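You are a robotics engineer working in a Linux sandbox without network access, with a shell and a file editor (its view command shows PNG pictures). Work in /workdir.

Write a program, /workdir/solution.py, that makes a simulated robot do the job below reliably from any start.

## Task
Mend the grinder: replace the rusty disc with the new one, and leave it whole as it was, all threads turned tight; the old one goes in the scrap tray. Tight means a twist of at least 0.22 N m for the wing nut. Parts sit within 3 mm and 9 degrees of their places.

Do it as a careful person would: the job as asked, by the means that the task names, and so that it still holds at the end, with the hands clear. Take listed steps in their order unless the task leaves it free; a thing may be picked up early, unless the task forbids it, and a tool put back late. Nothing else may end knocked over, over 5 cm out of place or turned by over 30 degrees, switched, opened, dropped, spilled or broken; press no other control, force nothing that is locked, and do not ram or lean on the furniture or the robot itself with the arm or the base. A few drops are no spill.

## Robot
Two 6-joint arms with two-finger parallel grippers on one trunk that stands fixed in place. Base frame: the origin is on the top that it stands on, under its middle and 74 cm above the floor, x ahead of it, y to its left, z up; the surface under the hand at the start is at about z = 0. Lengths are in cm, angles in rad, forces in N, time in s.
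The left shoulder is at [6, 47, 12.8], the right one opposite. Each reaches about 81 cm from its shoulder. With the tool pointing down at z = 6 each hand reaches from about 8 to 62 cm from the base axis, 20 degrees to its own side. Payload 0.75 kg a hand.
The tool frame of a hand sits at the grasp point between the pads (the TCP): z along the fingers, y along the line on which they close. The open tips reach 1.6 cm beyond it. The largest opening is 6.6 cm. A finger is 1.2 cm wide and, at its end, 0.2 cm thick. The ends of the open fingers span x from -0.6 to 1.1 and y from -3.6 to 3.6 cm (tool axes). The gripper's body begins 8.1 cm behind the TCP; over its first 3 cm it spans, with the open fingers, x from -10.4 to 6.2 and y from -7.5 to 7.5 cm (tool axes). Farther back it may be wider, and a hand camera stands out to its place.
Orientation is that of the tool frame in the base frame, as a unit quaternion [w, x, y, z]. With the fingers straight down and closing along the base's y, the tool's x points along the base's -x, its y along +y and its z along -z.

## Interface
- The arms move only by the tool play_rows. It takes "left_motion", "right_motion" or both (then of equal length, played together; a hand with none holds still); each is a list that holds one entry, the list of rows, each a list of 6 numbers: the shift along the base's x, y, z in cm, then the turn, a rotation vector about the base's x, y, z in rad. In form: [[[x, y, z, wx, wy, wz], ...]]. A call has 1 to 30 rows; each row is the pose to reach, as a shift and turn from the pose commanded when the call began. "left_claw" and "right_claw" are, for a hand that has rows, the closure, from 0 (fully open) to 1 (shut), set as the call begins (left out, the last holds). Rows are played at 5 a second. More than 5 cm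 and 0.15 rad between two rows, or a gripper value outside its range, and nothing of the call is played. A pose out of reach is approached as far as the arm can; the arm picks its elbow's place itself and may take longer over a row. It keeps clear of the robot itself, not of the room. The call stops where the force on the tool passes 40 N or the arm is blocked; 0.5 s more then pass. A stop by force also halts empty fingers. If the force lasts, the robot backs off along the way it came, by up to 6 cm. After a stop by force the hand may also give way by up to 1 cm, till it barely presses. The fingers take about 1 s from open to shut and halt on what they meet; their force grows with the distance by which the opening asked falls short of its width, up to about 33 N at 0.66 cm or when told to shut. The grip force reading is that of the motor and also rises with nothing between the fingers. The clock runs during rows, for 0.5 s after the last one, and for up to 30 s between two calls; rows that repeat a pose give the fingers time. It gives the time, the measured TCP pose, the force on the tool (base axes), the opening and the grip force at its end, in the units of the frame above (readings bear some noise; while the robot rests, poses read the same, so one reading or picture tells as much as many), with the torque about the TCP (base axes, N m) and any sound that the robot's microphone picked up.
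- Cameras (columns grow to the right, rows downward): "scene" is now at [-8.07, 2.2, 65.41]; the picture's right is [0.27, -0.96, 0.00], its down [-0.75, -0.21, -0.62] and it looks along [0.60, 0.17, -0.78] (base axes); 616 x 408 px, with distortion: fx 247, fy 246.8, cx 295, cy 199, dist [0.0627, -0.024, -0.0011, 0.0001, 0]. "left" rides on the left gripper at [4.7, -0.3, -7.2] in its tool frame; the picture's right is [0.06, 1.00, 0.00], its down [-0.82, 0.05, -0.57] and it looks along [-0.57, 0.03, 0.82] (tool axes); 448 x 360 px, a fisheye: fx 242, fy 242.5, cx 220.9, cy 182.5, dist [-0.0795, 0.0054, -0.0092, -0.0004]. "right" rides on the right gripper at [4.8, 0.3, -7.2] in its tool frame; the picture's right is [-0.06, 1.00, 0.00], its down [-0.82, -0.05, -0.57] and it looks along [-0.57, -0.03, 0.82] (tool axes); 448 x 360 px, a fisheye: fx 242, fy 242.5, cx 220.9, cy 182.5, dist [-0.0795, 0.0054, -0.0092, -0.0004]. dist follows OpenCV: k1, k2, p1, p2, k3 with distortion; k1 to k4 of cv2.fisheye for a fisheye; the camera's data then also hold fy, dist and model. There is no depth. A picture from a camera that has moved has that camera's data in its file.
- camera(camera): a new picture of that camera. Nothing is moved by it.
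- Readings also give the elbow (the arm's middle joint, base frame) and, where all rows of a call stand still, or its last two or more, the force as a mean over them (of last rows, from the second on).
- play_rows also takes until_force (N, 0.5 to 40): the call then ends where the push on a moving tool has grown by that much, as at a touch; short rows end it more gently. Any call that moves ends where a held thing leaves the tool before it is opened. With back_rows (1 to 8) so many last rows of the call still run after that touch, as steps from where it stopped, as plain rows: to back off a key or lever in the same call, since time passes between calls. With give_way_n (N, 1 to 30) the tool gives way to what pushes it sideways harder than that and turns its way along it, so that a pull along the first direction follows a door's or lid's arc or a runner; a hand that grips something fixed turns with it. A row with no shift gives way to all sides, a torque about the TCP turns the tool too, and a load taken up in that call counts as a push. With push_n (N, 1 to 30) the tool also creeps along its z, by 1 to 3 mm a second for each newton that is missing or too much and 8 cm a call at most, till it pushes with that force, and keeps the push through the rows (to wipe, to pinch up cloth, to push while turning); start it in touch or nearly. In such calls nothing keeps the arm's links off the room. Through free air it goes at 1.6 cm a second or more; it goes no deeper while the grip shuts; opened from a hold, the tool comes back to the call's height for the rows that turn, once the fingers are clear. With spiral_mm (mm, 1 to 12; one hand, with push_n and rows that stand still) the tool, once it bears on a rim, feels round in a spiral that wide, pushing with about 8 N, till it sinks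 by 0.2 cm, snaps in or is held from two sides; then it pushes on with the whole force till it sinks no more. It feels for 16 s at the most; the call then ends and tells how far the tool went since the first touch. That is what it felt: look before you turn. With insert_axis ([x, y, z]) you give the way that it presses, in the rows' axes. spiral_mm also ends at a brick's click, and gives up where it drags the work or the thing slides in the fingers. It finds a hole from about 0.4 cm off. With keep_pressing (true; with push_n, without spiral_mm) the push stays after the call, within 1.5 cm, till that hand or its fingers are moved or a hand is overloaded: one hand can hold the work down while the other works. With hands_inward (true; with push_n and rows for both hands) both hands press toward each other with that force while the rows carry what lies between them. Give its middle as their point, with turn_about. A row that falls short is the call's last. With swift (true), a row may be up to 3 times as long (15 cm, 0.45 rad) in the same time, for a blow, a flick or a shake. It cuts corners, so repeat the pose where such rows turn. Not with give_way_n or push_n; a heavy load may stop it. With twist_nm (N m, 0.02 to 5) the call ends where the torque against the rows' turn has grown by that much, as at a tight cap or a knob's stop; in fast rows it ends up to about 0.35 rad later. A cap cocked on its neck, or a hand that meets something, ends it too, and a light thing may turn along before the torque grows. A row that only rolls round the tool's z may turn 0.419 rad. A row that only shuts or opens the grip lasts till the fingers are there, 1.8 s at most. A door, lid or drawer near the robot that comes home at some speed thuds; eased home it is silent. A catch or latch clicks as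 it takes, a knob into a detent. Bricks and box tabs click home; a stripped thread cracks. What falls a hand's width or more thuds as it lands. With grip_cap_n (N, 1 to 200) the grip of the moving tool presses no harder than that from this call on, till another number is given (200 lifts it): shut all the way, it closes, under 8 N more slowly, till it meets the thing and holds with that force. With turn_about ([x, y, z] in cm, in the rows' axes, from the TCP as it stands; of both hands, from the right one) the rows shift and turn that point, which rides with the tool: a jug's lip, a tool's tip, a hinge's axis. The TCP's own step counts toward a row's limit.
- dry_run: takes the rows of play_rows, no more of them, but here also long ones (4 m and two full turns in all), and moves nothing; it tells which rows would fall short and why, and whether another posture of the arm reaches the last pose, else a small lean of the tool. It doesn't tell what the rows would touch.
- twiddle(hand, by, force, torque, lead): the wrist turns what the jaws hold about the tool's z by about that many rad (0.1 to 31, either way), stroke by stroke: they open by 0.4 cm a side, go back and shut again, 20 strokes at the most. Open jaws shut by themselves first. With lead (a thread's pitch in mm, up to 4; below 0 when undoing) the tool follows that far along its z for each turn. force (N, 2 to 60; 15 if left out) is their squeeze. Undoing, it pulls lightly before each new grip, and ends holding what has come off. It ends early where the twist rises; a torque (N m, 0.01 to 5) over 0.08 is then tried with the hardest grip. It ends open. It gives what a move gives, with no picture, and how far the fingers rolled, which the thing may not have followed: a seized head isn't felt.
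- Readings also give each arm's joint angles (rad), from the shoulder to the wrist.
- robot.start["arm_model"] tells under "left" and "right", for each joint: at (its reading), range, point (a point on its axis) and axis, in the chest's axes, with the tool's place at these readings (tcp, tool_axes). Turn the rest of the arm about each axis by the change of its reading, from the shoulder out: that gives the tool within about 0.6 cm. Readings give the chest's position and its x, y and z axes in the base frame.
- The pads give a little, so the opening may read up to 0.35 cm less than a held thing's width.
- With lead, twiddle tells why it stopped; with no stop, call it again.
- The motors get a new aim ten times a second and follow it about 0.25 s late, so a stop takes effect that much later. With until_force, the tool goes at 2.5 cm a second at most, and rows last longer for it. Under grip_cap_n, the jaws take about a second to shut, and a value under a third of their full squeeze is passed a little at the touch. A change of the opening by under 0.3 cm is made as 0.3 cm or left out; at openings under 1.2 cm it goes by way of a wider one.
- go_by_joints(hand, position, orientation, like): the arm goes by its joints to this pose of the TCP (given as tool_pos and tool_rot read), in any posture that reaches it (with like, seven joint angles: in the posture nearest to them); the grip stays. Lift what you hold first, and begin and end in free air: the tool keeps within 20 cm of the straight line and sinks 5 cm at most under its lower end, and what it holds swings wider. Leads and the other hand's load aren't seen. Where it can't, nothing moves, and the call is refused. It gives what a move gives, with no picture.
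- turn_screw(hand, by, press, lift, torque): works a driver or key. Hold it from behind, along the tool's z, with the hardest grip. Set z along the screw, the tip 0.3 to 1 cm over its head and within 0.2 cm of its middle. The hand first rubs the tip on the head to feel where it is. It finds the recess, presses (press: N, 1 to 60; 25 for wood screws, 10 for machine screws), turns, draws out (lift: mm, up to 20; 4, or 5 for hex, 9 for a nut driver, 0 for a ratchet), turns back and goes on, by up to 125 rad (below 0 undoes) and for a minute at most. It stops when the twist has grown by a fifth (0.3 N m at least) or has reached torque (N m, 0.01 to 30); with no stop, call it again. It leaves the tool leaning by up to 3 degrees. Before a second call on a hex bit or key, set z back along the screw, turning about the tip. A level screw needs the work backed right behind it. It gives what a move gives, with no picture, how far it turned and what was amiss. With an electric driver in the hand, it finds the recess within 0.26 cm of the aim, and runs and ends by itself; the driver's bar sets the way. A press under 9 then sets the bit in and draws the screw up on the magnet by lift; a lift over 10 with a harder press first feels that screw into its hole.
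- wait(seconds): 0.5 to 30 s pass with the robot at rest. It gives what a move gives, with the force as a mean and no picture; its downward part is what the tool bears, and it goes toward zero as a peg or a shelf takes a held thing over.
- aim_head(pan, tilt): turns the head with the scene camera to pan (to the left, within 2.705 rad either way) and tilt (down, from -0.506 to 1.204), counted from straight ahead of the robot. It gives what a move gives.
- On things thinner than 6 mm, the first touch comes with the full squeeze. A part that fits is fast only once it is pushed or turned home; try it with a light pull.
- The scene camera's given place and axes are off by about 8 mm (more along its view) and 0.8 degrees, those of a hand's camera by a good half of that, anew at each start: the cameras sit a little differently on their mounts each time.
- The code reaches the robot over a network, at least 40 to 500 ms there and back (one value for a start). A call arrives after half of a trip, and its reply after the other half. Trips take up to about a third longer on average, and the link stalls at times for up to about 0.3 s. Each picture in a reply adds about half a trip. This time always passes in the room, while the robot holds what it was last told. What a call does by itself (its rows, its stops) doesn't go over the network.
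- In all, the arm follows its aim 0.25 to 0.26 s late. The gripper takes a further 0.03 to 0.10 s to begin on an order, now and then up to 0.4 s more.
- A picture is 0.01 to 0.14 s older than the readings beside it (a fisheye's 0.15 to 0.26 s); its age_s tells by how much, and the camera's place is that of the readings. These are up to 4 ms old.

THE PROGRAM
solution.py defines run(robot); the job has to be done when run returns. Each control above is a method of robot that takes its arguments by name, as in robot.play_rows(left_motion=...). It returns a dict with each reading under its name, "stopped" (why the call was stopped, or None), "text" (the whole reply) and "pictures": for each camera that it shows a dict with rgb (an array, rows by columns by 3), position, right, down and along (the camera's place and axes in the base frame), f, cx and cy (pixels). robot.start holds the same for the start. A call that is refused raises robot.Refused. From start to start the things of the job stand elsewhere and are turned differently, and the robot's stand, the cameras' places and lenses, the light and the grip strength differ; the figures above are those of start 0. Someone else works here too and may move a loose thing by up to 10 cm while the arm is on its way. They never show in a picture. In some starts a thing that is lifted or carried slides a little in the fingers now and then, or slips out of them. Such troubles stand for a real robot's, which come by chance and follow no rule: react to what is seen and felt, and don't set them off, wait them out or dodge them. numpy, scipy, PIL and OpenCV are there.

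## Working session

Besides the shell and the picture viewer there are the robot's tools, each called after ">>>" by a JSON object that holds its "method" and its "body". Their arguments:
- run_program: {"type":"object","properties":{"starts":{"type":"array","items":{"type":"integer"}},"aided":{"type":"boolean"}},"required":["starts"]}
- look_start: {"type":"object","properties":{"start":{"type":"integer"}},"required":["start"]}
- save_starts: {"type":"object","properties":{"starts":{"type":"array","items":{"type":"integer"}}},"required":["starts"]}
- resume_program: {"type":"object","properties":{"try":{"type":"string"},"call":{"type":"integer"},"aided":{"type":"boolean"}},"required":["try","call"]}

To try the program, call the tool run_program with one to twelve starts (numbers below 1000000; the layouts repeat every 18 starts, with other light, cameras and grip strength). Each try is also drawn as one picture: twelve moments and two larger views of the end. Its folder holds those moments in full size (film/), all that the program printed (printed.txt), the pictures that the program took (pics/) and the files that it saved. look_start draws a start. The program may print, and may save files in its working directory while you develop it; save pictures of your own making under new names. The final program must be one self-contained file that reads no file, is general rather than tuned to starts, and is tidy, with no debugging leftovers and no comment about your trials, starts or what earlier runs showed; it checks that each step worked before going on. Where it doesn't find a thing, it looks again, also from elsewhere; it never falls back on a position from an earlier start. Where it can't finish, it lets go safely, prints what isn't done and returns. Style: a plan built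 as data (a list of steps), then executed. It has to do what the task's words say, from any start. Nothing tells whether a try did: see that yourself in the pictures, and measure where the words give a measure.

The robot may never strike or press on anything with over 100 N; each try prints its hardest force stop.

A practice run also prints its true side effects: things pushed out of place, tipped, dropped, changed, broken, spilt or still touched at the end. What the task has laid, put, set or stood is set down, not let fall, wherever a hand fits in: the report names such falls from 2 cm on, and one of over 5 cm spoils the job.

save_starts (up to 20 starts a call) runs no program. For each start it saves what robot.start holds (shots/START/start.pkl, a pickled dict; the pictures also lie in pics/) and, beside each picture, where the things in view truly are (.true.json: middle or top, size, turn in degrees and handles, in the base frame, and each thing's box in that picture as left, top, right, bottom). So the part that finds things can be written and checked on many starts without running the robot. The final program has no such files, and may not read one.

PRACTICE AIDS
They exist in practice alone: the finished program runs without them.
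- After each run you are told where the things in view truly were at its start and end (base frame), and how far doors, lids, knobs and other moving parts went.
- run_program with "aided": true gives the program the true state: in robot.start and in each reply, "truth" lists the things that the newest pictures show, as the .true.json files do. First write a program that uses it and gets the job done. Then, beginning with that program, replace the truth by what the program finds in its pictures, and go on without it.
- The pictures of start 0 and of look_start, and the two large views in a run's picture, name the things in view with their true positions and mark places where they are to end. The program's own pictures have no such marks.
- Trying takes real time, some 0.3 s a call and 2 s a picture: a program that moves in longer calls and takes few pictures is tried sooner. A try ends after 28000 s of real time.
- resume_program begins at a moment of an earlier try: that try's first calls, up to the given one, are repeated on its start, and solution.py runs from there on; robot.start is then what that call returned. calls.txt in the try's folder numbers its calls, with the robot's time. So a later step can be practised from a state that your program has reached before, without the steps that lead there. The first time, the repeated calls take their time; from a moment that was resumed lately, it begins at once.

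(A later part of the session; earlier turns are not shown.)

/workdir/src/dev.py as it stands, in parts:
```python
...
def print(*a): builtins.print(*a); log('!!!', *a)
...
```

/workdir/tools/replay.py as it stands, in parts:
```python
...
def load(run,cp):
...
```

>>> {"method": "run_program", "body": {"starts": [0,1,2,3,4,5]}}

```text
start 0: the program ran to its end; ended at 292 s after 104 calls; force stops 0; side effects: none; picture: runs/025_start0/film.png
truly, at the start (base frame, cm): new disc middle [23.4, -28.4, 1.9], turned 97.0 degrees; brass collar middle [22.8, 1.0, 14.7], turned -90.0 degrees; red yoke middle [22.8, 1.0, 16.8], turned -90.0 degrees; wing nut middle [22.8, 7.2, 17.3], turned -90.0 degrees; wing nut middle [22.8, -5.2, 17.3], turned -90.0 degrees; rusty disc middle [22.8, 1.0, 13.2], turned -90.0 degrees; mill scrap top [28.2, 25.4, 0.4], turned -57.0 degrees; masa grinder middle [20.0, 1.0, 8.6], turned -90.0 degrees; spares board middle [28.9, -25.1, 0.5], turned -88.0 degrees; scrap tray middle [28.2, 25.4, 1.1], turned -57.0 degrees
truly, at the end (base frame, cm): new disc middle [23.4, -28.4, 1.9], turned 97.0 degrees; brass collar middle [22.8, 1.0, 14.7], turned -90.0 degrees; red yoke middle [22.8, 1.0, 16.8], turned -90.0 degrees; wing nut middle [22.8, 7.2, 17.3], turned -90.0 degrees; wing nut middle [22.8, -5.2, 17.3], turned -90.0 degrees; rusty disc middle [22.8, 1.0, 13.2], turned -90.0 degrees; mill scrap top [28.2, 25.4, 0.4], turned -57.0 degrees; scrap tray middle [28.2, 25.4, 1.1], turned -57.0 degrees; spares board middle [28.9, -25.1, 0.5], turned -88.0 degrees; masa grinder middle [20.0, 1.0, 8.6], turned -90.0 degrees; masa grinder leaflet middle [56.8, 38.2, 13.3], turned -83.0 degrees; pink t-shirt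 middle [58.6, -37.6, 3.3], its own corners (two of the hem, then the upper outer ends) [[49.3, -39.8, 0.6], [57.9, -41.7, 0.2], [66.4, -44.7, 0.2], [54.7, -28.3, 0.1]], the middle of its top edge [67.5, -34.1, 1.5], 22% lying open

start 1: the program ran to its end; ended at 295 s after 104 calls; force stops 0; side effects: none; picture: runs/025_start1/film.png
truly, at the start (base frame, cm): new disc middle [21.1, -21.4, 1.7], turned -79.0 degrees; brass collar middle [22.8, 1.0, 14.7], turned -90.0 degrees; red yoke middle [22.8, 1.0, 16.8], turned -90.0 degrees; wing nut middle [22.8, 7.2, 17.3], turned -90.0 degrees; wing nut middle [22.8, -5.2, 17.3], turned -90.0 degrees; rusty disc middle [22.8, 1.0, 13.2], turned -90.0 degrees; mill scrap top [33.5, 27.0, 0.4], turned -77.0 degrees; masa grinder middle [20.0, 1.0, 8.6], turned -90.0 degrees; spares board middle [29.0, -27.9, 0.5], turned -83.0 degrees; scrap tray middle [33.5, 27.0, 1.1], turned -77.0 degrees
truly, at the end (base frame, cm): new disc middle [21.1, -21.4, 1.7], turned -79.0 degrees; brass collar middle [22.8, 1.0, 14.7], turned -90.0 degrees; red yoke middle [22.8, 1.0, 16.8], turned -90.0 degrees; wing nut middle [22.8, 7.2, 17.3], turned -90.0 degrees; wing nut middle [22.8, -5.2, 17.3], turned -90.0 degrees; rusty disc middle [22.8, 1.0, 13.2], turned -90.0 degrees; mill scrap top [33.5, 27.0, 0.4], turned -77.0 degrees; spares board middle [29.0, -27.9, 0.5], turned -83.0 degrees; scrap tray middle [33.5, 27.0, 1.1], turned -77.0 degrees; masa grinder middle [20.0, 1.0, 8.6], turned -90.0 degrees; masa grinder leaflet middle [56.9, 39.7, 13.3], turned -97.0 degrees; pink t-shirt middle [58.6, -37.6, 3.3], its own corners (two of the hem, then the upper outer ends) [[49.3, -39.8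, 0.6], [57.9, -41.7, 0.2], [66.4, -44.7, 0.2], [54.7, -28.3, 0.1]], the middle of its top edge [67.5, -34.1, 1.5], 22% lying open

start 2: the program ran to its end; ended at 277 s after 104 calls; force stops 0; side effects: none; picture: runs/025_start2/film.png
truly, at the start (base frame, cm): new disc middle [28.3, -20.7, 1.9], turned 169.0 degrees; brass collar middle [22.8, 1.0, 14.7], turned -90.0 degrees; red yoke middle [22.8, 1.0, 16.8], turned -90.0 degrees; wing nut middle [22.8, 7.2, 17.3], turned -90.0 degrees; wing nut middle [22.8, -5.2, 17.3], turned -90.0 degrees; rusty disc middle [22.8, 1.0, 13.2], turned -90.0 degrees; mill scrap top [36.0, 30.2, 0.4], turned -55.0 degrees; masa grinder middle [20.0, 1.0, 8.6], turned -90.0 degrees; spares board middle [34.8, -21.2, 0.5], turned -104.0 degrees; scrap tray middle [36.0, 30.2, 1.1], turned -55.0 degrees
truly, at the end (base frame, cm): new disc middle [28.3, -20.7, 1.9], turned 169.0 degrees; brass collar middle [22.8, 1.0, 14.7], turned -90.0 degrees; red yoke middle [22.8, 1.0, 16.8], turned -90.0 degrees; wing nut middle [22.8, 7.2, 17.3], turned -90.0 degrees; wing nut middle [22.8, -5.2, 17.3], turned -90.0 degrees; rusty disc middle [22.8, 1.0, 13.2], turned -90.0 degrees; mill scrap top [36.0, 30.2, 0.4], turned -55.0 degrees; spares board middle [34.8, -21.2, 0.5], turned -104.0 degrees; scrap tray middle [36.0, 30.2, 1.1], turned -55.0 degrees; masa grinder middle [20.0, 1.0, 8.6], turned -90.0 degrees; masa grinder leaflet middle [59.6, 41.3, 13.3], turned -90.0 degrees; pink t-shirt middle [58.6, -37.6, 3.3], its own corners (two of the hem, then the upper outer ends) [[49.3, -39.8, 0.6], [57.9, -41.7, 0.2], [66.4, -44.7, 0.2], [54.7, -28.3, 0.1]], the middle of its top edge [67.5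, -34.1, 1.5], 22% lying open

start 3: the program ran to its end; ended at 279 s after 104 calls; force stops 0; side effects: none; picture: runs/025_start3/film.png
truly, at the start (base frame, cm): new disc middle [18.9, -29.7, 1.7], turned -59.0 degrees; brass collar middle [22.8, 1.0, 14.7], turned -90.0 degrees; red yoke middle [22.8, 1.0, 16.8], turned -90.0 degrees; wing nut middle [22.8, 7.2, 17.3], turned -90.0 degrees; wing nut middle [22.8, -5.2, 17.3], turned -90.0 degrees; rusty disc middle [22.8, 1.0, 13.2], turned -90.0 degrees; mill scrap top [26.4, 34.2, 0.4], turned -123.0 degrees; masa grinder middle [20.0, 1.0, 8.6], turned -90.0 degrees; spares board middle [27.0, -26.5, 0.5], turned -89.0 degrees; scrap tray middle [26.4, 34.2, 1.1], turned -123.0 degrees
truly, at the end (base frame, cm): new disc middle [18.9, -29.7, 1.7], turned -59.0 degrees; brass collar middle [22.8, 1.0, 14.7], turned -90.0 degrees; red yoke middle [22.8, 1.0, 16.8], turned -90.0 degrees; wing nut middle [22.8, 7.2, 17.3], turned -90.0 degrees; wing nut middle [22.8, -5.2, 17.3], turned -90.0 degrees; rusty disc middle [22.8, 1.0, 13.2], turned -90.0 degrees; mill scrap top [26.4, 34.2, 0.4], turned -123.0 degrees; spares board middle [27.0, -26.5, 0.5], turned -89.0 degrees; scrap tray middle [26.4, 34.2, 1.1], turned -123.0 degrees; masa grinder middle [20.0, 1.0, 8.6], turned -90.0 degrees; masa grinder leaflet middle [56.4, 38.5, 13.3], turned -93.0 degrees; pink t-shirt middle [58.6, -37.6, 3.3], its own corners (two of the hem, then the upper outer ends) [[49.3, -39.8, 0.6], [57.9, -41.7, 0.2], [66.4, -44.7, 0.2], [54.7, -28.3, 0.1]], the middle of its top edge [67.5, -34.1, 1.5], 22% lying open

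start 4: the program ran to its end; ended at 298 s after 104 calls; force stops 0; side effects: none; picture: runs/025_start4/film.png
truly, at the start (base frame, cm): new disc middle [35.2, -21.0, 1.7], turned 50.0 degrees; brass collar middle [22.8, 1.0, 14.7], turned -90.0 degrees; red yoke middle [22.8, 1.0, 16.8], turned -90.0 degrees; wing nut middle [22.8, 7.2, 17.3], turned -90.0 degrees; wing nut middle [22.8, -5.2, 17.3], turned -90.0 degrees; rusty disc middle [22.8, 1.0, 13.2], turned -90.0 degrees; mill scrap top [24.5, 24.3, 0.4], turned -104.0 degrees; masa grinder middle [20.0, 1.0, 8.6], turned -90.0 degrees; scrap tray middle [24.5, 24.3, 1.1], turned -104.0 degrees; spares board middle [31.5, -28.1, 0.5], turned -98.0 degrees; masa grinder leaflet middle [53.9, 37.3, 13.3], turned -102.0 degrees
truly, at the end (base frame, cm): new disc middle [35.2, -21.0, 1.7], turned 50.0 degrees; brass collar middle [22.8, 1.0, 14.7], turned -90.0 degrees; red yoke middle [22.8, 1.0, 16.8], turned -90.0 degrees; wing nut middle [22.8, 7.2, 17.3], turned -90.0 degrees; wing nut middle [22.8, -5.2, 17.3], turned -90.0 degrees; rusty disc middle [22.8, 1.0, 13.2], turned -90.0 degrees; mill scrap top [24.5, 24.3, 0.4], turned -104.0 degrees; scrap tray middle [24.5, 24.3, 1.1], turned -104.0 degrees; spares board middle [31.5, -28.1, 0.5], turned -98.0 degrees; masa grinder middle [20.0, 1.0, 8.6], turned -90.0 degrees; masa grinder leaflet middle [53.9, 37.3, 13.3], turned -102.0 degrees; pink t-shirt middle [58.6, -37.6, 3.3], its own corners (two of the hem, then the upper outer ends) [[49.3, -39.8, 0.6], [57.9, -41.7, 0.2], [66.4, -44.7, 0.2], [54.7, -28.3, 0.1]], the middle of its top edge [67.5, -34.1, 1.5], 22% lying open

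start 5: the program ran to its end; ended at 310 s after 104 calls; force stops 0; side effects: none; picture: runs/025_start5/film.png
truly, at the start (base frame, cm): new disc middle [22.7, -28.0, 1.9], turned 30.0 degrees; brass collar middle [22.8, 1.0, 14.7], turned -90.0 degrees; red yoke middle [22.8, 1.0, 16.8], turned -90.0 degrees; wing nut middle [22.8, 7.2, 17.3], turned -90.0 degrees; wing nut middle [22.8, -5.2, 17.3], turned -90.0 degrees; rusty disc middle [22.8, 1.0, 13.2], turned -90.0 degrees; mill scrap top [27.9, 32.6, 0.4], turned -95.0 degrees; masa grinder middle [20.0, 1.0, 8.6], turned -90.0 degrees; spares board middle [29.6, -26.2, 0.5], turned -92.0 degrees; scrap tray middle [27.9, 32.6, 1.1], turned -95.0 degrees
truly, at the end (base frame, cm): new disc middle [22.7, -28.0, 1.9], turned 30.0 degrees; brass collar middle [22.8, 1.0, 14.7], turned -90.0 degrees; red yoke middle [22.8, 1.0, 16.8], turned -90.0 degrees; wing nut middle [22.8, 7.2, 17.3], turned -90.0 degrees; wing nut middle [22.8, -5.2, 17.3], turned -90.0 degrees; rusty disc middle [22.8, 1.0, 13.2], turned -90.0 degrees; mill scrap top [27.9, 32.6, 0.4], turned -95.0 degrees; scrap tray middle [27.9, 32.6, 1.1], turned -95.0 degrees; spares board middle [29.6, -26.2, 0.5], turned -92.0 degrees; masa grinder middle [20.0, 1.0, 8.6], turned -90.0 degrees; masa grinder leaflet middle [60.1, 38.9, 13.3], turned -89.0 degrees; pink t-shirt middle [58.6, -37.6, 3.3], its own corners (two of the hem, then the upper outer ends) [[49.3, -39.8, 0.6], [57.9, -41.7, 0.2], [66.4, -44.7, 0.2], [54.7, -28.3, 0.1]], the middle of its top edge [67.5, -34.1, 1.5], 22% lying open
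```

```bash
cd /workdir; cat > tools/fr.py <<'EOF'
import pickle,numpy as np,glob
np.set_printoptions(precision=1,suppress=True,linewidth=220,floatmode='fixed')
for d in sorted(glob.glob('/workdir/runs/025*/')):
    D=pickle.load(open(d+'fric.pkl','rb')); print(d)
    for i in range(0,len(D),7):
        e=np.array([(x[3]-x[4])*1000 for x in D[i:i+7]]); sg=np.array([1,1,-1,1,1,1])
        print(D[i][0][0],'%-14s'%str(D[i][1]),'droop',(e[0]+e[1])/2,'width',(e[0]-e[1])/2*sg,'fast',((e[2]-e[3])/2*sg)[:4],'slow-',((e[4]-e[0])*sg)[:4],'creep',((e[5]-e[4])*sg)[:4],'Jz',D[i][7][2,1:4])
EOF
python3 tools/fr.py | head -54
```

```text
/workdir/runs/025_start0/
l (22.8, -1, 25) droop [  0.5 -35.2  45.1  -2.7 -36.2   5.1] width [  2.5   6.0 -12.4   1.8  -6.5  -3.3] fast [ -0.9  -6.1 -23.4   1.0] slow- [  1.1 -28.8 -53.2   0.5] creep [ 0.0  8.8 16.8 -0.8] Jz [-51.1 -26.6   0.6]
l (22.8, 6, 24)  droop [ -4.8 -13.0   8.8   6.3 -19.9  -0.9] width [ 3.1 13.3  9.6  3.2  5.9  1.7] fast [ 1.7 12.4  7.7  0.2] slow- [ 0.4  1.1 -1.0  1.8] creep [-0.4 -1.1 -2.3 -0.0] Jz [-44.7 -29.5   0.7]
l (12, 20, 24)   droop [ -2.4  -2.8   9.5  -3.3 -20.3   3.9] width [ 2.0  9.6  9.1  1.3  3.4 -1.3] fast [2.7 8.2 9.4 2.4] slow- [2.9 0.1 0.6 3.6] creep [-0.0 -0.1 -1.8 -0.4] Jz [-28.0 -29.7   0.9]
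l (12, 20, 9)    droop [ -1.6  10.4  -3.5   2.1 -18.4   1.9] width [3.7 7.5 7.6 4.8 3.5 3.6] fast [ 4.4 10.0 10.9  2.6] slow- [ 0.7 -1.4 -2.1 -4.4] creep [-0.8 -1.3 -2.5 -0.0] Jz [-28.2 -25.7   0.6]
l (22, 30, 9)    droop [  1.5  11.9   0.4  -2.1 -24.1   5.1] width [2.4 6.1 8.3 3.6 5.0 0.5] fast [3.5 7.0 7.3 2.0] slow- [ 4.5 -0.0 -0.8 -1.2] creep [-0.5 -1.0 -2.8  0.0] Jz [-24.3 -25.8   0.6]
l (34, 22, 9)    droop [  2.1   0.9  -2.9  -1.7 -17.5   8.4] width [ 4.0 12.2  9.1  1.5  4.6  2.7] fast [1.6 7.8 4.3 3.4] slow- [-3.5 -1.3 -0.7 -1.7] creep [-0.0 -1.0 -2.1  0.0] Jz [-38.3 -26.3   0.6]
r (22.8, -1, 25) droop [  0.5 -53.8  80.5  -2.5 -54.9   2.2] width [  1.9  -4.7 -33.7   1.4 -19.3  -2.0] fast [ -2.0 -10.8 -44.5   0.4] slow- [ -0.0  24.9 100.8   2.1] creep [ -1.2 -13.7 -76.2   0.1] Jz [-51.2 -26.6   0.6]
r (22.8, 6, 24)  droop [ -2.5 -12.5   9.1   3.4 -21.0  -0.1] width [ 1.8 11.3  7.1  2.6  1.5  3.8] fast [-0.0 12.8  7.4  4.5] slow- [ 2.1 -2.9 -4.6 -4.5] creep [ 0.2  0.8  0.2 -1.0] Jz [-44.7 -29.5   0.7]
r (12, 20, 24)   droop [ -4.6  -1.3  10.1   1.2 -20.3  -0.3] width [ 0.6  6.8  6.7  1.5  2.8 -1.6] fast [2.6 6.6 6.1 2.8] slow- [-1.0 -1.1 -0.3 -1.2] creep [-0.2 -1.0 -2.3 -0.0] Jz [-28.1 -29.7   0.9]
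r (12, 20, 9)    droop [ -4.7   8.8   1.0   0.1 -26.2  -2.1] width [3.8 7.7 8.8 0.5 6.9 5.7] fast [ 1.4  8.3 10.2  4.6] slow- [0.7 2.2 1.4 4.0] creep [ 0.3  0.3 -1.2 -0.4] Jz [-28.1 -25.7   0.6]
r (22, 30, 9)    droop [  0.1  11.5   3.3   0.7 -29.7   3.3] width [ 0.5  5.9  7.5  4.5  3.5 -3.0] fast [2.3 7.0 9.2 2.9] slow- [ 4.2  5.0  4.6 -4.1] creep [-0.2 -1.5 -2.8  0.0] Jz [-24.3 -25.8   0.7]
r (34, 22, 9)    droop [  1.6  -0.0  -0.9   0.2 -20.7   6.0] width [ 1.1 11.1  8.6  1.6  2.2 -1.2] fast [ 0.7 11.2  8.5  3.9] slow- [ 0.6  1.5  3.1 -1.7] creep [ 0.5 -0.4 -1.3 -1.5] Jz [-38.4 -26.4   0.6]
/workdir/runs/025_start1/
l (22.8, -1, 25) droop [  1.6 -61.1  89.9  -3.6 -62.8   5.1] width [  2.0   4.8 -14.9   1.4  -2.3  -3.5] fast [ 0.2 14.5 13.8  2.7] slow- [ 2.6 -3.8 31.2 -3.8] creep [-0.3 -2.1 -5.9 -0.1] Jz [-51.2 -26.5   0.6]
l (22.8, 6, 24)  droop [ -4.1 -13.4   8.6   8.4 -19.5   2.9] width [ 0.9 14.5 10.0  4.0  6.8  3.9] fast [-0.2 12.3  3.0  2.0] slow- [ 0.6 -2.6 -4.5 -3.5] creep [-0.2 -1.2 -2.2 -0.0] Jz [-44.8 -29.5   0.7]
l (12, 20, 24)   droop [ -2.6  -2.3   9.1  -0.9 -18.9   4.8] width [ 1.3  7.9  6.1  3.3  2.6 -0.0] fast [0.3 7.4 5.7 5.7] slow- [ 0.8 -1.5 -1.4  0.4] creep [-0.1 -0.7 -1.6 -0.0] Jz [-28.1 -29.7   1.0]
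l (12, 20, 9)    droop [ -1.3  12.6  -2.2  -2.9 -21.3   7.2] width [-0.6  8.6  9.5  6.6  6.7 -2.6] fast [3.1 5.5 5.5 3.6] slow- [ 4.9 -1.5 -3.7 -1.1] creep [-0.3 -0.7 -1.9  0.0] Jz [-28.2 -25.6   0.6]
l (22, 30, 9)    droop [  8.1  16.0  -1.4  -2.9 -22.5  15.5] width [3.5 7.2 7.7 2.9 7.1 1.9] fast [3.9 4.9 7.2 4.8] slow- [-5.6  1.8  1.9  4.6] creep [-1.7 -1.4 -2.4 -0.0] Jz [-24.3 -25.9   0.7]
l (34, 22, 9)    droop [  3.6   1.8  -5.2  -5.7 -16.7  12.2] width [ 2.0 12.5  7.9  4.9  4.5 -0.0] fast [ 1.1 11.1  8.1  7.3] slow- [-3.6  3.7  4.7  4.2] creep [-0.4 -1.0 -2.1 -0.0] Jz [-38.4 -26.4   0.6]
r (22.8, -1, 25) droop [ -0.2 -48.8  46.6  -2.5 -36.4   4.2] width [ 1.5  7.2 14.0 -0.3  8.4  0.2] fast [-0.9 23.0 23.8  1.7] slow- [   3.9  -38.1 -121.7   -1.3] creep [-0.2 -4.5 -8.9 -0.1] Jz [-51.1 -26.5   0.6]
r (22.8, 6, 24)  droop [ -1.1 -17.7  16.7   3.4 -23.6   2.6] width [0.8 9.9 4.4 2.1 1.3 1.8] fast [-1.4 12.0  7.9  1.7] slow- [-0.8  6.9  9.7  1.7] creep [-0.2 -1.3 -3.0 -0.0] Jz [-44.7 -29.5   0.8]
r (12, 20, 24)   droop [ -2.9  -4.9  10.7  -0.4 -19.1   1.0] width [-0.0  7.7  6.6  2.6  1.0  0.7] fast [4.6 6.9 8.8 2.1] slow- [ 5.9  0.9  2.2 -0.2] creep [-0.3  0.3 -1.4 -0.4] Jz [-28.2 -29.6   0.9]
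r (12, 20, 9)    droop [ -2.5   7.3   1.7   0.7 -24.5   2.5] width [2.9 6.8 9.1 0.8 7.0 1.7] fast [3.7 9.5 9.3 4.4] slow- [-0.3  1.1 -1.1  2.2] creep [-0.3 -0.7 -2.6  0.0] Jz [-28.1 -25.5   0.6]
r (22, 30, 9)    droop [  4.4  11.6   1.6  -0.6 -24.8  11.1] width [2.0 6.4 8.2 2.3 5.9 2.6] fast [2.8 6.1 7.4 2.1] slow- [-2.7 -2.4 -1.4  1.2] creep [ 0.9 -0.2 -2.1 -1.4] Jz [-24.3 -25.9   0.6]
r (34, 22, 9)    droop [  0.9   0.8  -2.2  -0.3 -16.6   9.4] width [ 0.2  9.9  8.1  2.5  3.6 -2.5] fast [ 2.7  9.1  8.0 -0.6] slow- [ 2.1  2.8  3.6 -1.5] creep [-0.0  0.5 -0.5 -0.1] Jz [-38.3 -26.4   0.6]
/workdir/runs/025_start2/
l (22.8, -1, 25) droop [  0.2 -42.3  57.5  -2.0 -42.7   1.2] width [  2.2  -0.1 -23.9   0.6 -13.7  -0.2] fast [-2.0 16.5 10.1  5.7] slow- [-1.2  8.6 22.7  2.3] creep [-0.2  3.5  7.9  0.1] Jz [-51.2 -26.6   0.6]
l (22.8, 6, 24)  droop [ -3.6 -14.4  11.2   6.5 -22.1   1.3] width [ 1.4 10.6  3.5  2.4  0.6  2.6] fast [-0.5 11.2  4.8  2.8] slow- [1.9 0.0 0.4 0.1] creep [-0.2 -1.3 -2.6 -0.0] Jz [-44.7 -29.5   0.7]
l (12, 20, 24)   droop [ -4.2  -1.3   7.7   0.8 -19.0  -0.3] width [2.5 7.4 7.4 1.4 2.8 1.3] fast [0.1 7.6 7.6 4.2] slow- [-0.9  4.1  2.3  3.2] creep [-0.3 -1.3 -2.6 -0.0] Jz [-28.0 -29.7   0.9]
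l (12, 20, 9)    droop [ -2.0  12.2  -3.3   0.1 -21.3   3.2] width [2.0 9.4 9.1 3.2 5.7 3.6] fast [1.1 8.9 8.1 3.9] slow- [-2.7  1.5  0.8  1.6] creep [-0.3 -0.9 -1.7  0.0] Jz [-28.1 -25.6   0.6]
l (22, 30, 9)    droop [  3.8  14.6  -1.1  -1.2 -23.3  10.5] width [3.3 7.9 8.6 1.7 4.0 4.3] fast [1.7 8.3 9.2 4.6] slow- [-5.8 -4.3 -2.9  5.9] creep [ 0.9  0.4 -0.8 -1.5] Jz [-24.4 -26.0   0.6]
l (34, 22, 9)    droop [  0.7   1.3  -3.5   2.0 -16.6   6.1] width [-0.1 13.3  9.5  5.4  6.0 -4.2] fast [ 0.4 11.7  9.8  2.4] slow- [ 0.9 -0.1  0.5 -1.6] creep [-0.0 -1.0 -2.1  0.0] Jz [-38.4 -26.4   0.7]
r (22.8, -1, 25) droop [  0.5 -40.7  57.9  -4.7 -45.4   2.0] width [ 1.4 18.1 15.4  2.1 10.2  0.9] fast [-0.8 12.8  3.6  1.2] slow- [  1.1 -23.0 -33.9  -3.5] creep [-0.2  2.9  6.5  0.1] Jz [-51.1 -26.5   0.7]
r (22.8, 6, 24)  droop [ -2.1 -14.9  14.2   1.1 -23.7   2.4] width [ 0.9 13.9  9.0  3.2  4.8  1.4] fast [ 1.0 10.9  5.2  1.6] slow- [2.4 2.7 2.7 1.8] creep [-0.4 -0.7 -1.3 -0.0] Jz [-44.7 -29.5   0.7]
r (12, 20, 24)   droop [ -2.6  -0.6   9.3   0.2 -19.3   3.5] width [ 2.4  5.9  7.0  2.5  4.2 -0.8] fast [2.2 8.1 8.9 3.1] slow- [-0.5  1.3 -0.8 -0.3] creep [-0.2 -1.0 -2.3  0.0] Jz [-28.1 -29.7   1.0]
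r (12, 20, 9)    droop [ -0.6   9.0   2.0  -2.4 -25.3   3.6] width [ 0.3  7.1  8.3  7.0  5.2 -2.1] fast [1.9 7.3 7.5 3.7] slow- [ 1.2  1.2  1.0 -5.2] creep [-0.4 -0.9 -2.5  0.1] Jz [-28.2 -25.5   0.7]
r (22, 30, 9)    droop [ -0.9  14.4   1.7   0.2 -28.1   4.0] width [3.6 7.0 6.9 4.4 2.0 4.3] fast [2.9 5.5 8.1 2.2] slow- [ 1.4 -0.6  1.4 -1.6] creep [-1.4 -0.0 -1.6  1.6] Jz [-24.3 -25.8   0.6]
r (34, 22, 9)    droop [  2.1   3.6  -5.2  -1.8 -17.5  10.7] width [ 3.0 11.5  7.4  1.9  2.1  0.5] fast [ 1.3 10.5  8.1  1.7] slow- [-3.1 -0.0  0.8  5.9] creep [-1.1 -0.3 -1.7  1.5] Jz [-38.3 -26.3   0.7]
/workdir/runs/025_start3/
l (22.8, -1, 25) droop [  1.1 -51.1  69.0  -1.8 -48.1   1.2] width [  2.1  -0.9 -14.3   2.6  -5.5   1.8] fast [ -0.8   1.5 -18.6   4.7] slow- [ 1.2 -1.8  5.6  0.1] creep [-0.4  1.5  2.9  0.0] Jz [-51.1 -26.6   0.7]
l (22.8, 6, 24)  droop [ -3.5 -17.7  14.5   2.3 -24.8  -0.1] width [ 3.0 15.9 10.8  1.5  6.2  3.2] fast [ 1.1 12.2  7.5  3.0] slow- [ 0.3  1.4 -0.1  4.4] creep [-0.2 -0.8 -1.1 -0.0] Jz [-44.5 -29.4   0.7]
l (12, 20, 24)   droop [ -1.2  -3.3   9.7   0.3 -20.9   3.0] width [2.5 6.5 8.1 4.5 5.1 1.4] fast [2.1 7.4 6.2 4.6] slow- [-1.3 -1.1 -3.1 -0.0] creep [ 0.1  0.3 -0.7 -0.4] Jz [-28.0 -29.7   1.0]
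l (12, 20, 9)    droop [ -2.0   7.5   1.3   4.5 -23.1  -2.5] width [ 3.4  7.4  5.0  3.9 -1.1  0.7] fast [0.6 8.9 8.0 3.4] slow- [ 0.4  0.1  4.1 -7.0] creep [-0.1  0.4 -1.1 -0.4] Jz [-28.3 -25.7   0.6]
l (22, 30, 9)    droop [  2.4   8.5   5.1   2.5 -28.5   2.9] width [1.9 5.3 7.4 2.0 4.9 1.8] fast [0.8 8.5 8.8 5.4] slow- [-1.1  3.1  4.9 -3.3] creep [-0.2 -1.2 -2.2  0.1] Jz [-24.4 -25.8   0.7]
l (34, 22, 9)    droop [  0.0   1.1  -3.7   3.5 -16.1   2.2] width [3.0 9.1 6.7 2.4 1.6 5.5] fast [ 1.1 11.1  9.5  1.5] slow- [-1.0  2.4  2.9 -0.3] creep [-0.2 -1.3 -2.2  0.0] Jz [-38.3 -26.3   0.6]
r (22.8, -1, 25) droop [  3.6 -41.6  46.3  -7.7 -38.1   5.2] width [ 1.5 20.8 23.9  1.7 15.0  2.1] fast [ 0.3 10.2 -3.3 -1.3] slow- [ -0.8 -19.0 -49.3   0.4] creep [-0.6  3.9  7.6  1.1] Jz [-51.2 -26.6   0.6]
r (22.8, 6, 24)  droop [ -2.5 -15.4   9.6   3.8 -20.1   4.1] width [-0.4 11.1  2.4  3.6  1.8  3.3] fast [-0.2 11.1  5.8  1.4] slow- [1.4 2.6 3.9 4.5] creep [-0.2 -0.9 -2.0  0.0] Jz [-44.7 -29.5   0.7]
r (12, 20, 24)   droop [ -0.4  -1.0   5.2  -1.6 -16.8   6.9] width [ 3.0  8.4  9.1 -0.1  7.1  2.7] fast [-1.2  7.0  6.2  4.8] slow- [-0.8 -0.5 -2.2  1.9] creep [-0.2 -1.0 -1.9 -0.0] Jz [-28.1 -29.7   1.0]
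r (12, 20, 9)    droop [ -1.9  10.3  -3.1   1.0 -16.4   6.3] width [ 2.2  9.3 10.1  1.3  8.7  1.7] fast [-1.5  8.5  7.5  5.5] slow- [ 3.4 -1.5 -1.0 -1.2] creep [-0.4 -1.1 -2.3  0.1] Jz [-28.2 -25.6   0.6]
r (22, 30, 9)    droop [  6.8  13.4  -2.2  -7.0 -20.1  16.8] width [ 0.9  5.8  7.1  6.2  4.7 -0.3] fast [ 4.0 10.2 10.1  2.1] slow- [-2.9  1.6 -0.0 -1.8] creep [ 0.1 -1.2 -2.6  0.0] Jz [-24.0 -25.7   0.6]
r (34, 22, 9)    droop [  4.6   1.4  -4.6  -5.6 -14.6  12.6] width [ 2.0 12.6 10.6  1.6  5.7  2.4] fast [ 0.5 13.7 11.2  3.1] slow- [-3.9 -1.9 -0.3  5.8] creep [-0.2 -1.0 -2.6  0.0] Jz [-38.3 -26.3   0.7]
/workdir/runs/025_start4/
l (22.8, -1, 25) droop [ -0.1 -52.8  68.8  -1.9 -49.6   1.9] width [ 1.5  9.8 -1.4  5.2  4.6 -0.2] fast [-0.0 11.8  2.5  1.7] slow- [ 1.0 11.6 28.9 -1.7] creep [-1.0 -1.4 -2.3  1.9] Jz [-51.2 -26.7   0.6]
```

```bash
cd /workdir && ls && ls src tools && wc -l src/*.py && cat tools/build.sh && cat src/a_geometry.py
```

```text
pics
runs
shots
solution.py
src
start0
tools
view
src:
a_geometry.py
b2_parts.py
b_shapes.py
c2_table.py
c_vision.py
d_arm.py
dev.py
e_job.py
x1.py
x2.py
x3.py
x4.py
x5.py
x6.py
x_base.py

tools:
ar.sh
ba.py
ba0.py
build.sh
common.py
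core.py
evs.py
f1.py
f2.py
f3.py
fr.py
geo.py
lg.sh
m1.py
m2.py
m3.py
m4.py
model.py
mont.py
pfit.py
r1.py
r2.py
rel.py
replay.py
t1.py
t2.py
t3.py
t4.py
t5.py
t6.py
t7.py
t8.py
t9.py
track.py
zoom.py
   97 src/a_geometry.py
   38 src/b2_parts.py
  109 src/b_shapes.py
   52 src/c2_table.py
  176 src/c_vision.py
  304 src/d_arm.py
  109 src/dev.py
  507 src/e_job.py
   24 src/x1.py
   47 src/x2.py
   12 src/x3.py
   84 src/x4.py
    8 src/x5.py
   13 src/x6.py
   13 src/x_base.py
 1593 total
#!/bin/bash
# build.sh final | build.sh dev [resume checkpoint] [stop step] [extra file]
cd /workdir; cat src/a_geometry.py src/b_shapes.py src/b2_parts.py src/c_vision.py src/c2_table.py src/d_arm.py src/e_job.py > tools/core.py
cp tools/core.py solution.py
if [ "$1" != final ]; then
  cat src/dev.py >> solution.py
  r=None; [ -n "$2" -a "$2" != - ] && r="'$(ls /workdir/runs/$2)'"
  echo "RESUME = $r; STOP = ${3:-99}" >> solution.py
  [ -n "$4" ] && cat $4 >> solution.py
fi
python3 -c "import ast;ast.parse(open('solution.py').read())"; python3 -m pyflakes tools/core.py 2>/dev/null
true
import math
import re

import cv2
import numpy as np
from scipy.spatial.transform import Rotation

PI = math.pi


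# ---------------------------------------------------------------- rigid motions (cm, rad)

def rot(vector):
    return Rotation.from_rotvec(vector).as_matrix()


def rotvec(R):
    return Rotation.from_matrix(R).as_rotvec()


def pose(p=(0, 0, 0), R=np.eye(3)):
    T = np.eye(4)
    T[:3, :3], T[:3, 3] = R, p
    return T


def spin(angle):
    return pose(R=rot([0, 0, angle]))


def up(height):
    return pose((0, 0, height))


def inv(T):
    return pose(-T[:3, :3].T @ T[:3, 3], T[:3, :3].T)


def apply(T, points):
    return np.asarray(points, float) @ T[:3, :3].T + T[:3, 3]


def unit(v):
    return v / (np.linalg.norm(v, axis=-1, keepdims=True) + 1e-12)


def orthonormal(axes):
    u, _, v = np.linalg.svd(np.array(axes, float).T)
    return u @ v


def moved(T, step):
    """T shifted and turned by a 6-vector along its own axes."""
    return T @ pose(step[:3], rot(step[3:]))


def step_between(A, B):
    D = inv(A) @ B
    return np.r_[D[:3, 3], rotvec(D[:3, :3])]


def gap(A, B):
    """Shift and turn from A to B along the base's axes."""
    return np.r_[B[:3, 3] - A[:3, 3], rotvec(B[:3, :3] @ A[:3, :3].T)]


def shifted(T, step):
    return pose(T[:3, 3] + step[:3], rot(step[3:]) @ T[:3, :3])


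def carry(T):
    """Takes a small step along a frame's axes to the same step along its parent's axes."""
    R, (x, y, z) = T[:3, :3], T[:3, 3]
    return np.block([[R, np.array([[0, -z, y], [z, 0, -x], [-y, x, 0]]) @ R], [np.zeros((3, 3)), R]])


def spread(*sigmas):
    return np.diag(np.square(sigmas))


def heading(T):
    return math.atan2(-T[0, 1], T[1, 1])


def lean(T):
    return math.acos(np.clip(T[2, 2], -1, 1))


def wrap(angle, period=2 * PI):
    return (angle + period / 2) % period - period / 2


def norm(v):
    return float(np.linalg.norm(v))


DOWN = pose(R=np.diag([-1.0, 1.0, -1.0]))
```

```bash
cd /workdir && cat src/d_arm.py
```

```text
# ---------------------------------------------------------------- the arms and their calibration

FULL_OPENING = 6.6
EVENLY = (1, 1, 0.7, 4, 4, 4)       # how much each shift and turn counts toward a miss


class Trouble(Exception):
    """A step did not work."""


class Belief:
    """Kalman filter over what the readings leave out, over the grinder's pose and over that of one loose thing.

    Each arm has six joint offsets, the sag of two joints, its camera's place on the mount and a
    small local error that is forgotten as the arm moves on."""

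    ARM = [0.012] * 3 + [0.045] * 3 + [1e-4] * 2 + [0.45, 0.45, 0.9] + [0.008] * 3 + [0.06] * 3 + [0.002] * 3
    SLOTS = {"grinder": slice(40, 46), "thing": slice(46, 52)}

    def __init__(self):
        self.P = spread(*self.ARM, *self.ARM, *[1] * 12)
        self.x = np.zeros(len(self.P))
        self.anchors = {slot: pose() for slot in self.SLOTS}

    def expect(self, slot, T, cov):
        """Starts afresh on the pose of the grinder or of the thing."""
        own = self.SLOTS[slot]
        self.x[own], self.P[own], self.P[:, own] = 0, 0, 0
        self.P[own, own], self.anchors[slot] = cov, T

    def place(self, slot, x=None):
        return moved(self.anchors[slot], (self.x if x is None else x)[self.SLOTS[slot]])

    def predict(self, model):
        """A pose that depends on the state, its derivative and its covariance."""
        T = model(self.x)
        J = np.stack([step_between(T, model(self.x + e)) * 1e6 for e in np.eye(len(self.x)) * 1e-6], 1)
        return T, J, J @ self.P @ J.T

    def update(self, model, fit):
        """Takes in a measured pose unless it contradicts what is known."""
        noise = 2 * fit.cov
        start = self.x.copy()
        for _ in range(2):
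            T, J, cov = self.predict(model)
            surprise = step_between(T, fit.T) + J @ (self.x - start)
            weight = np.linalg.inv(cov + noise)
            if surprise @ weight @ surprise > 60:
                self.x = start
                return False
            gain = self.P @ J.T @ weight
            self.x = start + gain @ surprise
        self.P -= gain @ (cov + noise) @ gain.T
        return True

    def unsettle(self, shift):
        """The grinder stands loose: it may have been nudged by about so many cm."""
        own = self.SLOTS["grinder"]
        self.P[own, own] += spread(shift, shift, 0, 0, 0, shift / 8)

    def forget(self, first, share):
        local = slice(first + 14, first + 20)
        self.x[local] *= share
        self.P[local] *= share
        self.P[:, local] *= share
        self.P[local, local] += (1 - share * share) * spread(*self.ARM[14:])


class Arm:
    """One arm. Poses are true ones: the readings corrected by the belief."""

    JOINTS = [0, 1, 3, 4, 5, 6]
    PLAY = np.array([0.002, 0.011, 0.008, 0.003, 0.003, 0.003])     # rad that friction holds each joint back

    def __init__(self, link, belief, side):
        self.link, self.belief, self.side = link, belief, side
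        self.sign = 1 if side == "left" else -1
        self.first = 0 if side == "left" else len(Belief.ARM)
        model, chest = link.last["arm_model"][side], np.array(link.last["chest position"])
        self.zero, self.limits, axes, points = (np.array(model[k], float)[self.JOINTS]
                                                for k in ("at", "range", "axis", "point"))
        self.axes, self.points = unit(axes), points + chest
        self.rest = pose(model["tcp"] + chest, orthonormal(model["tool_axes"]))
        self.mount = inv(self.read_pose()) @ View(link.last["pictures"][side]).T
        self.told = self.solve(pose(self.read_pose()[:3, 3], DOWN[:3, :3]), self.joints(), true=False)
        self.droop, self.play_width = self.told - self.posed(), self.PLAY.copy()
        self.seen_at = self.joints()

    def reading(self, name):
        return self.link.last[f"{self.side}_{name}"]

    def joints(self):
        return np.array(self.reading("joint angles"))[self.JOINTS]

    def read_pose(self):
        w, x, y, z = self.reading("tool_rot")
        return pose(self.reading("tool_pos"), Rotation.from_quat([x, y, z, w]).as_matrix())

    def force(self):
        return np.array(self.link.last.get(f"{self.side}_mean force", self.reading("contact_force")))

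    def chain(self, q):
        """The tool's pose and Jacobian at these joint angles."""
        T, axes, points = pose(), [], []
        for axis, point, R in zip(self.axes, self.points, rot(self.axes * (q - self.zero)[:, None])):
            axes.append(T[:3, :3] @ axis)
            points.append(apply(T, point))
            T = T @ pose(point - R @ point, R)
        T = T @ self.rest
        return T, np.vstack([np.cross(axes, T[:3, 3] - points).T, np.transpose(axes)])

    def correction(self, q, x):
        """Takes the pose read at joint angles q to the true one."""
        x = x[self.first:]
        read, J = self.chain(q)
        true = self.chain(q + x[:6] - np.r_[0, x[6:8] * J[2, 1:3], 0, 0, 0])[0]
        return shifted(true, x[14:20]) @ inv(read)

    def tool(self):
        return self.correction(self.joints(), self.belief.x) @ self.read_pose()

    def camera_mount(self, x=None):
        return moved(self.mount, (self.belief.x if x is None else x)[self.first + 8:self.first + 14])

    def solve(self, T, q, true=True):
        """Joint angles near q for a true (or a read) pose."""
        q = q.copy()
        for _ in range(40):
            now, J = self.chain(q)
            miss = gap(self.correction(q, self.belief.x) @ now if true else now, T)
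            if norm(miss * [1, 1, 1, 30, 30, 30]) < 0.003:
                return q
            change = np.linalg.solve(J.T @ J + 1e-4 * np.eye(6), J.T @ miss)
            q += change / max(1, np.abs(change).max() / 0.3)
        return None

    def posture(self, goal):
        """Joint angles for a true pose; None if it is out of reach."""
        q = self.joints()
        q[5] -= step_between(self.tool(), pose(R=goal[:3, :3]))[5] * self.sign
        q = self.solve(goal, q)
        if q is None:
            return None
        q[5] = wrap(q[5])
        return q if self.allows(q) else None

    def allows(self, q):
        return q is not None and np.all((q > self.limits[:, 0] + 0.03) & (q < self.limits[:, 1] - 0.03))

    def spare_shoulder(self, q, shoulder):
        """The same place with the sticky shoulder left where it is, at the cost of a slight lean."""
        J, q = self.chain(q)[1][:3], q.copy()
        q[2:5] -= np.linalg.solve(J[:, 2:5], J[:, 1]) * (shoulder - q[1])
        q[1] = shoulder
        return q

    def posed(self):
        """The joint angles that give the pose read."""
        return self.solve(self.read_pose(), self.joints(), true=False)

    def play(self, path, claw=None, **options):
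        """Commands one set of joint angles after the other, and keeps track of the command."""
        if claw is not None:
            options[f"{self.side}_claw"] = float(np.clip(claw, 0, 1))
        origin = self.chain(self.told)[0]
        options[f"{self.side}_motion"] = [[gap(origin, self.chain(q)[0]).tolist() for q in path]]
        reply = self.link.call("play_rows", **options)
        row = re.search(r"row (\d+).*on the row's line", reply["stopped"] or "")
        if row:
            before, after = [self.told, *path][min(int(row[1]), len(path)) - 1:][:2]
            J = self.chain(after)[1]
            way = J @ (after - before)
            self.told = before + (after - before) * (way @ J @ (self.posed() - before)) / (way @ way + 1e-6)
        elif reply["stopped"] or "out of reach" in reply["text"]:
            self.told = self.posed()
        else:
            self.told = path[-1].copy()
        return reply

    def glide(self, goal, speed=2.5, free=True, **options):
        """One straight move, with the command led ahead by the joints' friction.

        A goal beyond what the tool touches makes it press; in free air the miss refines the lead."""
        end = self.posture(goal)
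        if end is None:
            raise Trouble(f"the {self.side} hand cannot reach {np.round(goal[:3, 3], 1)}")
        start, read = self.posed(), self.read_pose()
        if abs(end[1] - start[1]) < 0.005:
            end = self.spare_shoulder(end, start[1])
        shift = self.chain(end)[0][:3, 3] - read[:3, 3]
        count = math.ceil(max(norm(shift) / speed, norm((end - start)[[0, 3, 4, 5]]) / 0.1, 1))
        last, path = start, []
        for t in np.arange(1, count + 1) / count:
            between = start + (end - start) * t
            q = self.solve(pose(read[:3, 3] + shift * t, self.chain(between)[0][:3, :3]), between, true=False)
            q = q if self.allows(q) else between
            way, last = np.sign(q - last) * (np.abs(q - last) * count > 0.0012), q
            path.append(q + self.droop + way * self.play_width)
        path = [(self.told + path[0]) / 2] * (norm(path[0] - self.told) > 0.06) + path
        path += [path[-1]] * 2 + [end + self.droop] * 2
        for first in range(-(-len(path) % 30), len(path), 30):
            reply = self.play(path[max(first, 0):first + 30], **options)
            if reply["stopped"]:
                return reply
        if free:
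            miss = np.clip(end - self.posed(), -0.02, 0.02)
            if np.abs(end - start).max() > 0.06:
                self.droop += miss
            else:
                self.droop += 0.4 * miss
                self.play_width = np.clip(self.play_width + 0.3 * way * miss, 0.6 * self.PLAY, 1.6 * self.PLAY)
        return reply

    def move(self, goal, within=None, speed=2.5, weights=EVENLY):
        """Goes to a true pose through free air, and corrects until it lies within so many cm."""
        for _ in range(1 if within is None else 9):
            if self.glide(goal, speed)["stopped"]:
                raise Trouble(f"the {self.side} arm was stopped: {self.link.last['stopped']}")
            if within is None or self.off(goal, weights) < within:
                break

    def off(self, goal, weights=EVENLY):
        return norm(gap(self.tool(), goal) * weights)

    def bear(self, depth, rows=3):
        """Sets the command so far below (or above) the place where the arm bears on nothing."""
        q = self.posed()
        aim = q + self.droop + np.linalg.solve(self.chain(q)[1], [0, 0, -depth, 0, 0, 0])
        return self.play([*np.linspace(self.told, aim, rows + 1)[1:], aim, aim])

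    def comes_free(self):
        """Whether what the jaws hold follows a light upward pull."""
        start = self.tool()[2, 3]
        self.bear(-0.5)
        if self.tool()[2, 3] - start > 0.15:
            return True
        self.bear(0)
        return False

    def wound(self):
        """The wrist's commanded roll, anticlockwise from above."""
        return self.sign * self.told[5]

    def roll(self, angle, step=0.3, **options):
        """Turns the wrist alone, anticlockwise from above."""
        count = math.ceil(abs(angle) / step)
        return self.play(np.linspace(self.told, self.told + np.r_[np.zeros(5), self.sign * angle], count + 1)[1:], **options)

    def grip(self, opening, cap=200, rows=1):
        """Opens the jaws to so many cm, or shuts them with a capped force; gives the opening."""
        self.play([self.told] * rows, claw=1 - opening / FULL_OPENING, grip_cap_n=cap)
        return self.reading("opening")

    def look(self):
        """A new picture from the hand's camera, whose place as a function of the state is view.place."""
        view = View(self.link.call("camera", camera=self.side)["pictures"][self.side])
        q, read = self.joints(), self.read_pose()
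        self.belief.forget(self.first, math.exp(-norm((q - self.seen_at) * [4, 4, 4, 2, 2, 0.5]) - 0.03))
        self.seen_at = q
        view.place = lambda x: self.correction(q, x) @ read @ self.camera_mount(x)
        view.T = view.place(self.belief.x)
        view.finger_marks, covers = fingers(max(self.reading("opening"), 0))
        view.hiding = [(covers, inv(self.camera_mount()))]
        return view

    def check_mount(self, view):
        """Finds the camera's place on the hand from the empty fingers in its picture."""
        def model(x):
            return inv(self.camera_mount(x))
        guess, _, cov = self.belief.predict(model)
        covers, view.hiding = view.hiding[0][0], []
        fit = search(view, view.finger_marks, guess, 2 * cov + spread(*[0.05] * 3, *[0.004] * 3))
        fit.cov = fit.cov + spread(*[0.02] * 3, *[0.002] * 3)
        done = fit.score > 0.45 and self.belief.update(model, fit)
        view.T, view.hiding = view.place(self.belief.x), [(covers, model(self.belief.x))]
        return done

    def sight(self, view, slot, shape, spacing):
        """Finds the grinder or the thing in the picture, which tells on its place and on the camera's."""
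        def model(x):
            return inv(view.place(x)) @ self.belief.place(slot, x)
        guess, _, cov = self.belief.predict(model)
        fit = search(view, shape, guess, 3 * cov, spacing)
        done = fit.is_good() and self.belief.update(model, fit)
        view.T = view.place(self.belief.x)
        return done


class Link:
    """The robot, with its newest readings."""

    def __init__(self, robot):
        self.robot, self.last = robot, robot.start

    def call(self, name, **arguments):
        try:
            reply = getattr(self.robot, name)(**arguments)
        except self.robot.Refused as refusal:
            raise Trouble(f"{name} was refused: {refusal}") from refusal
        if "time_s" in reply:
            self.last = reply
        return reply
```

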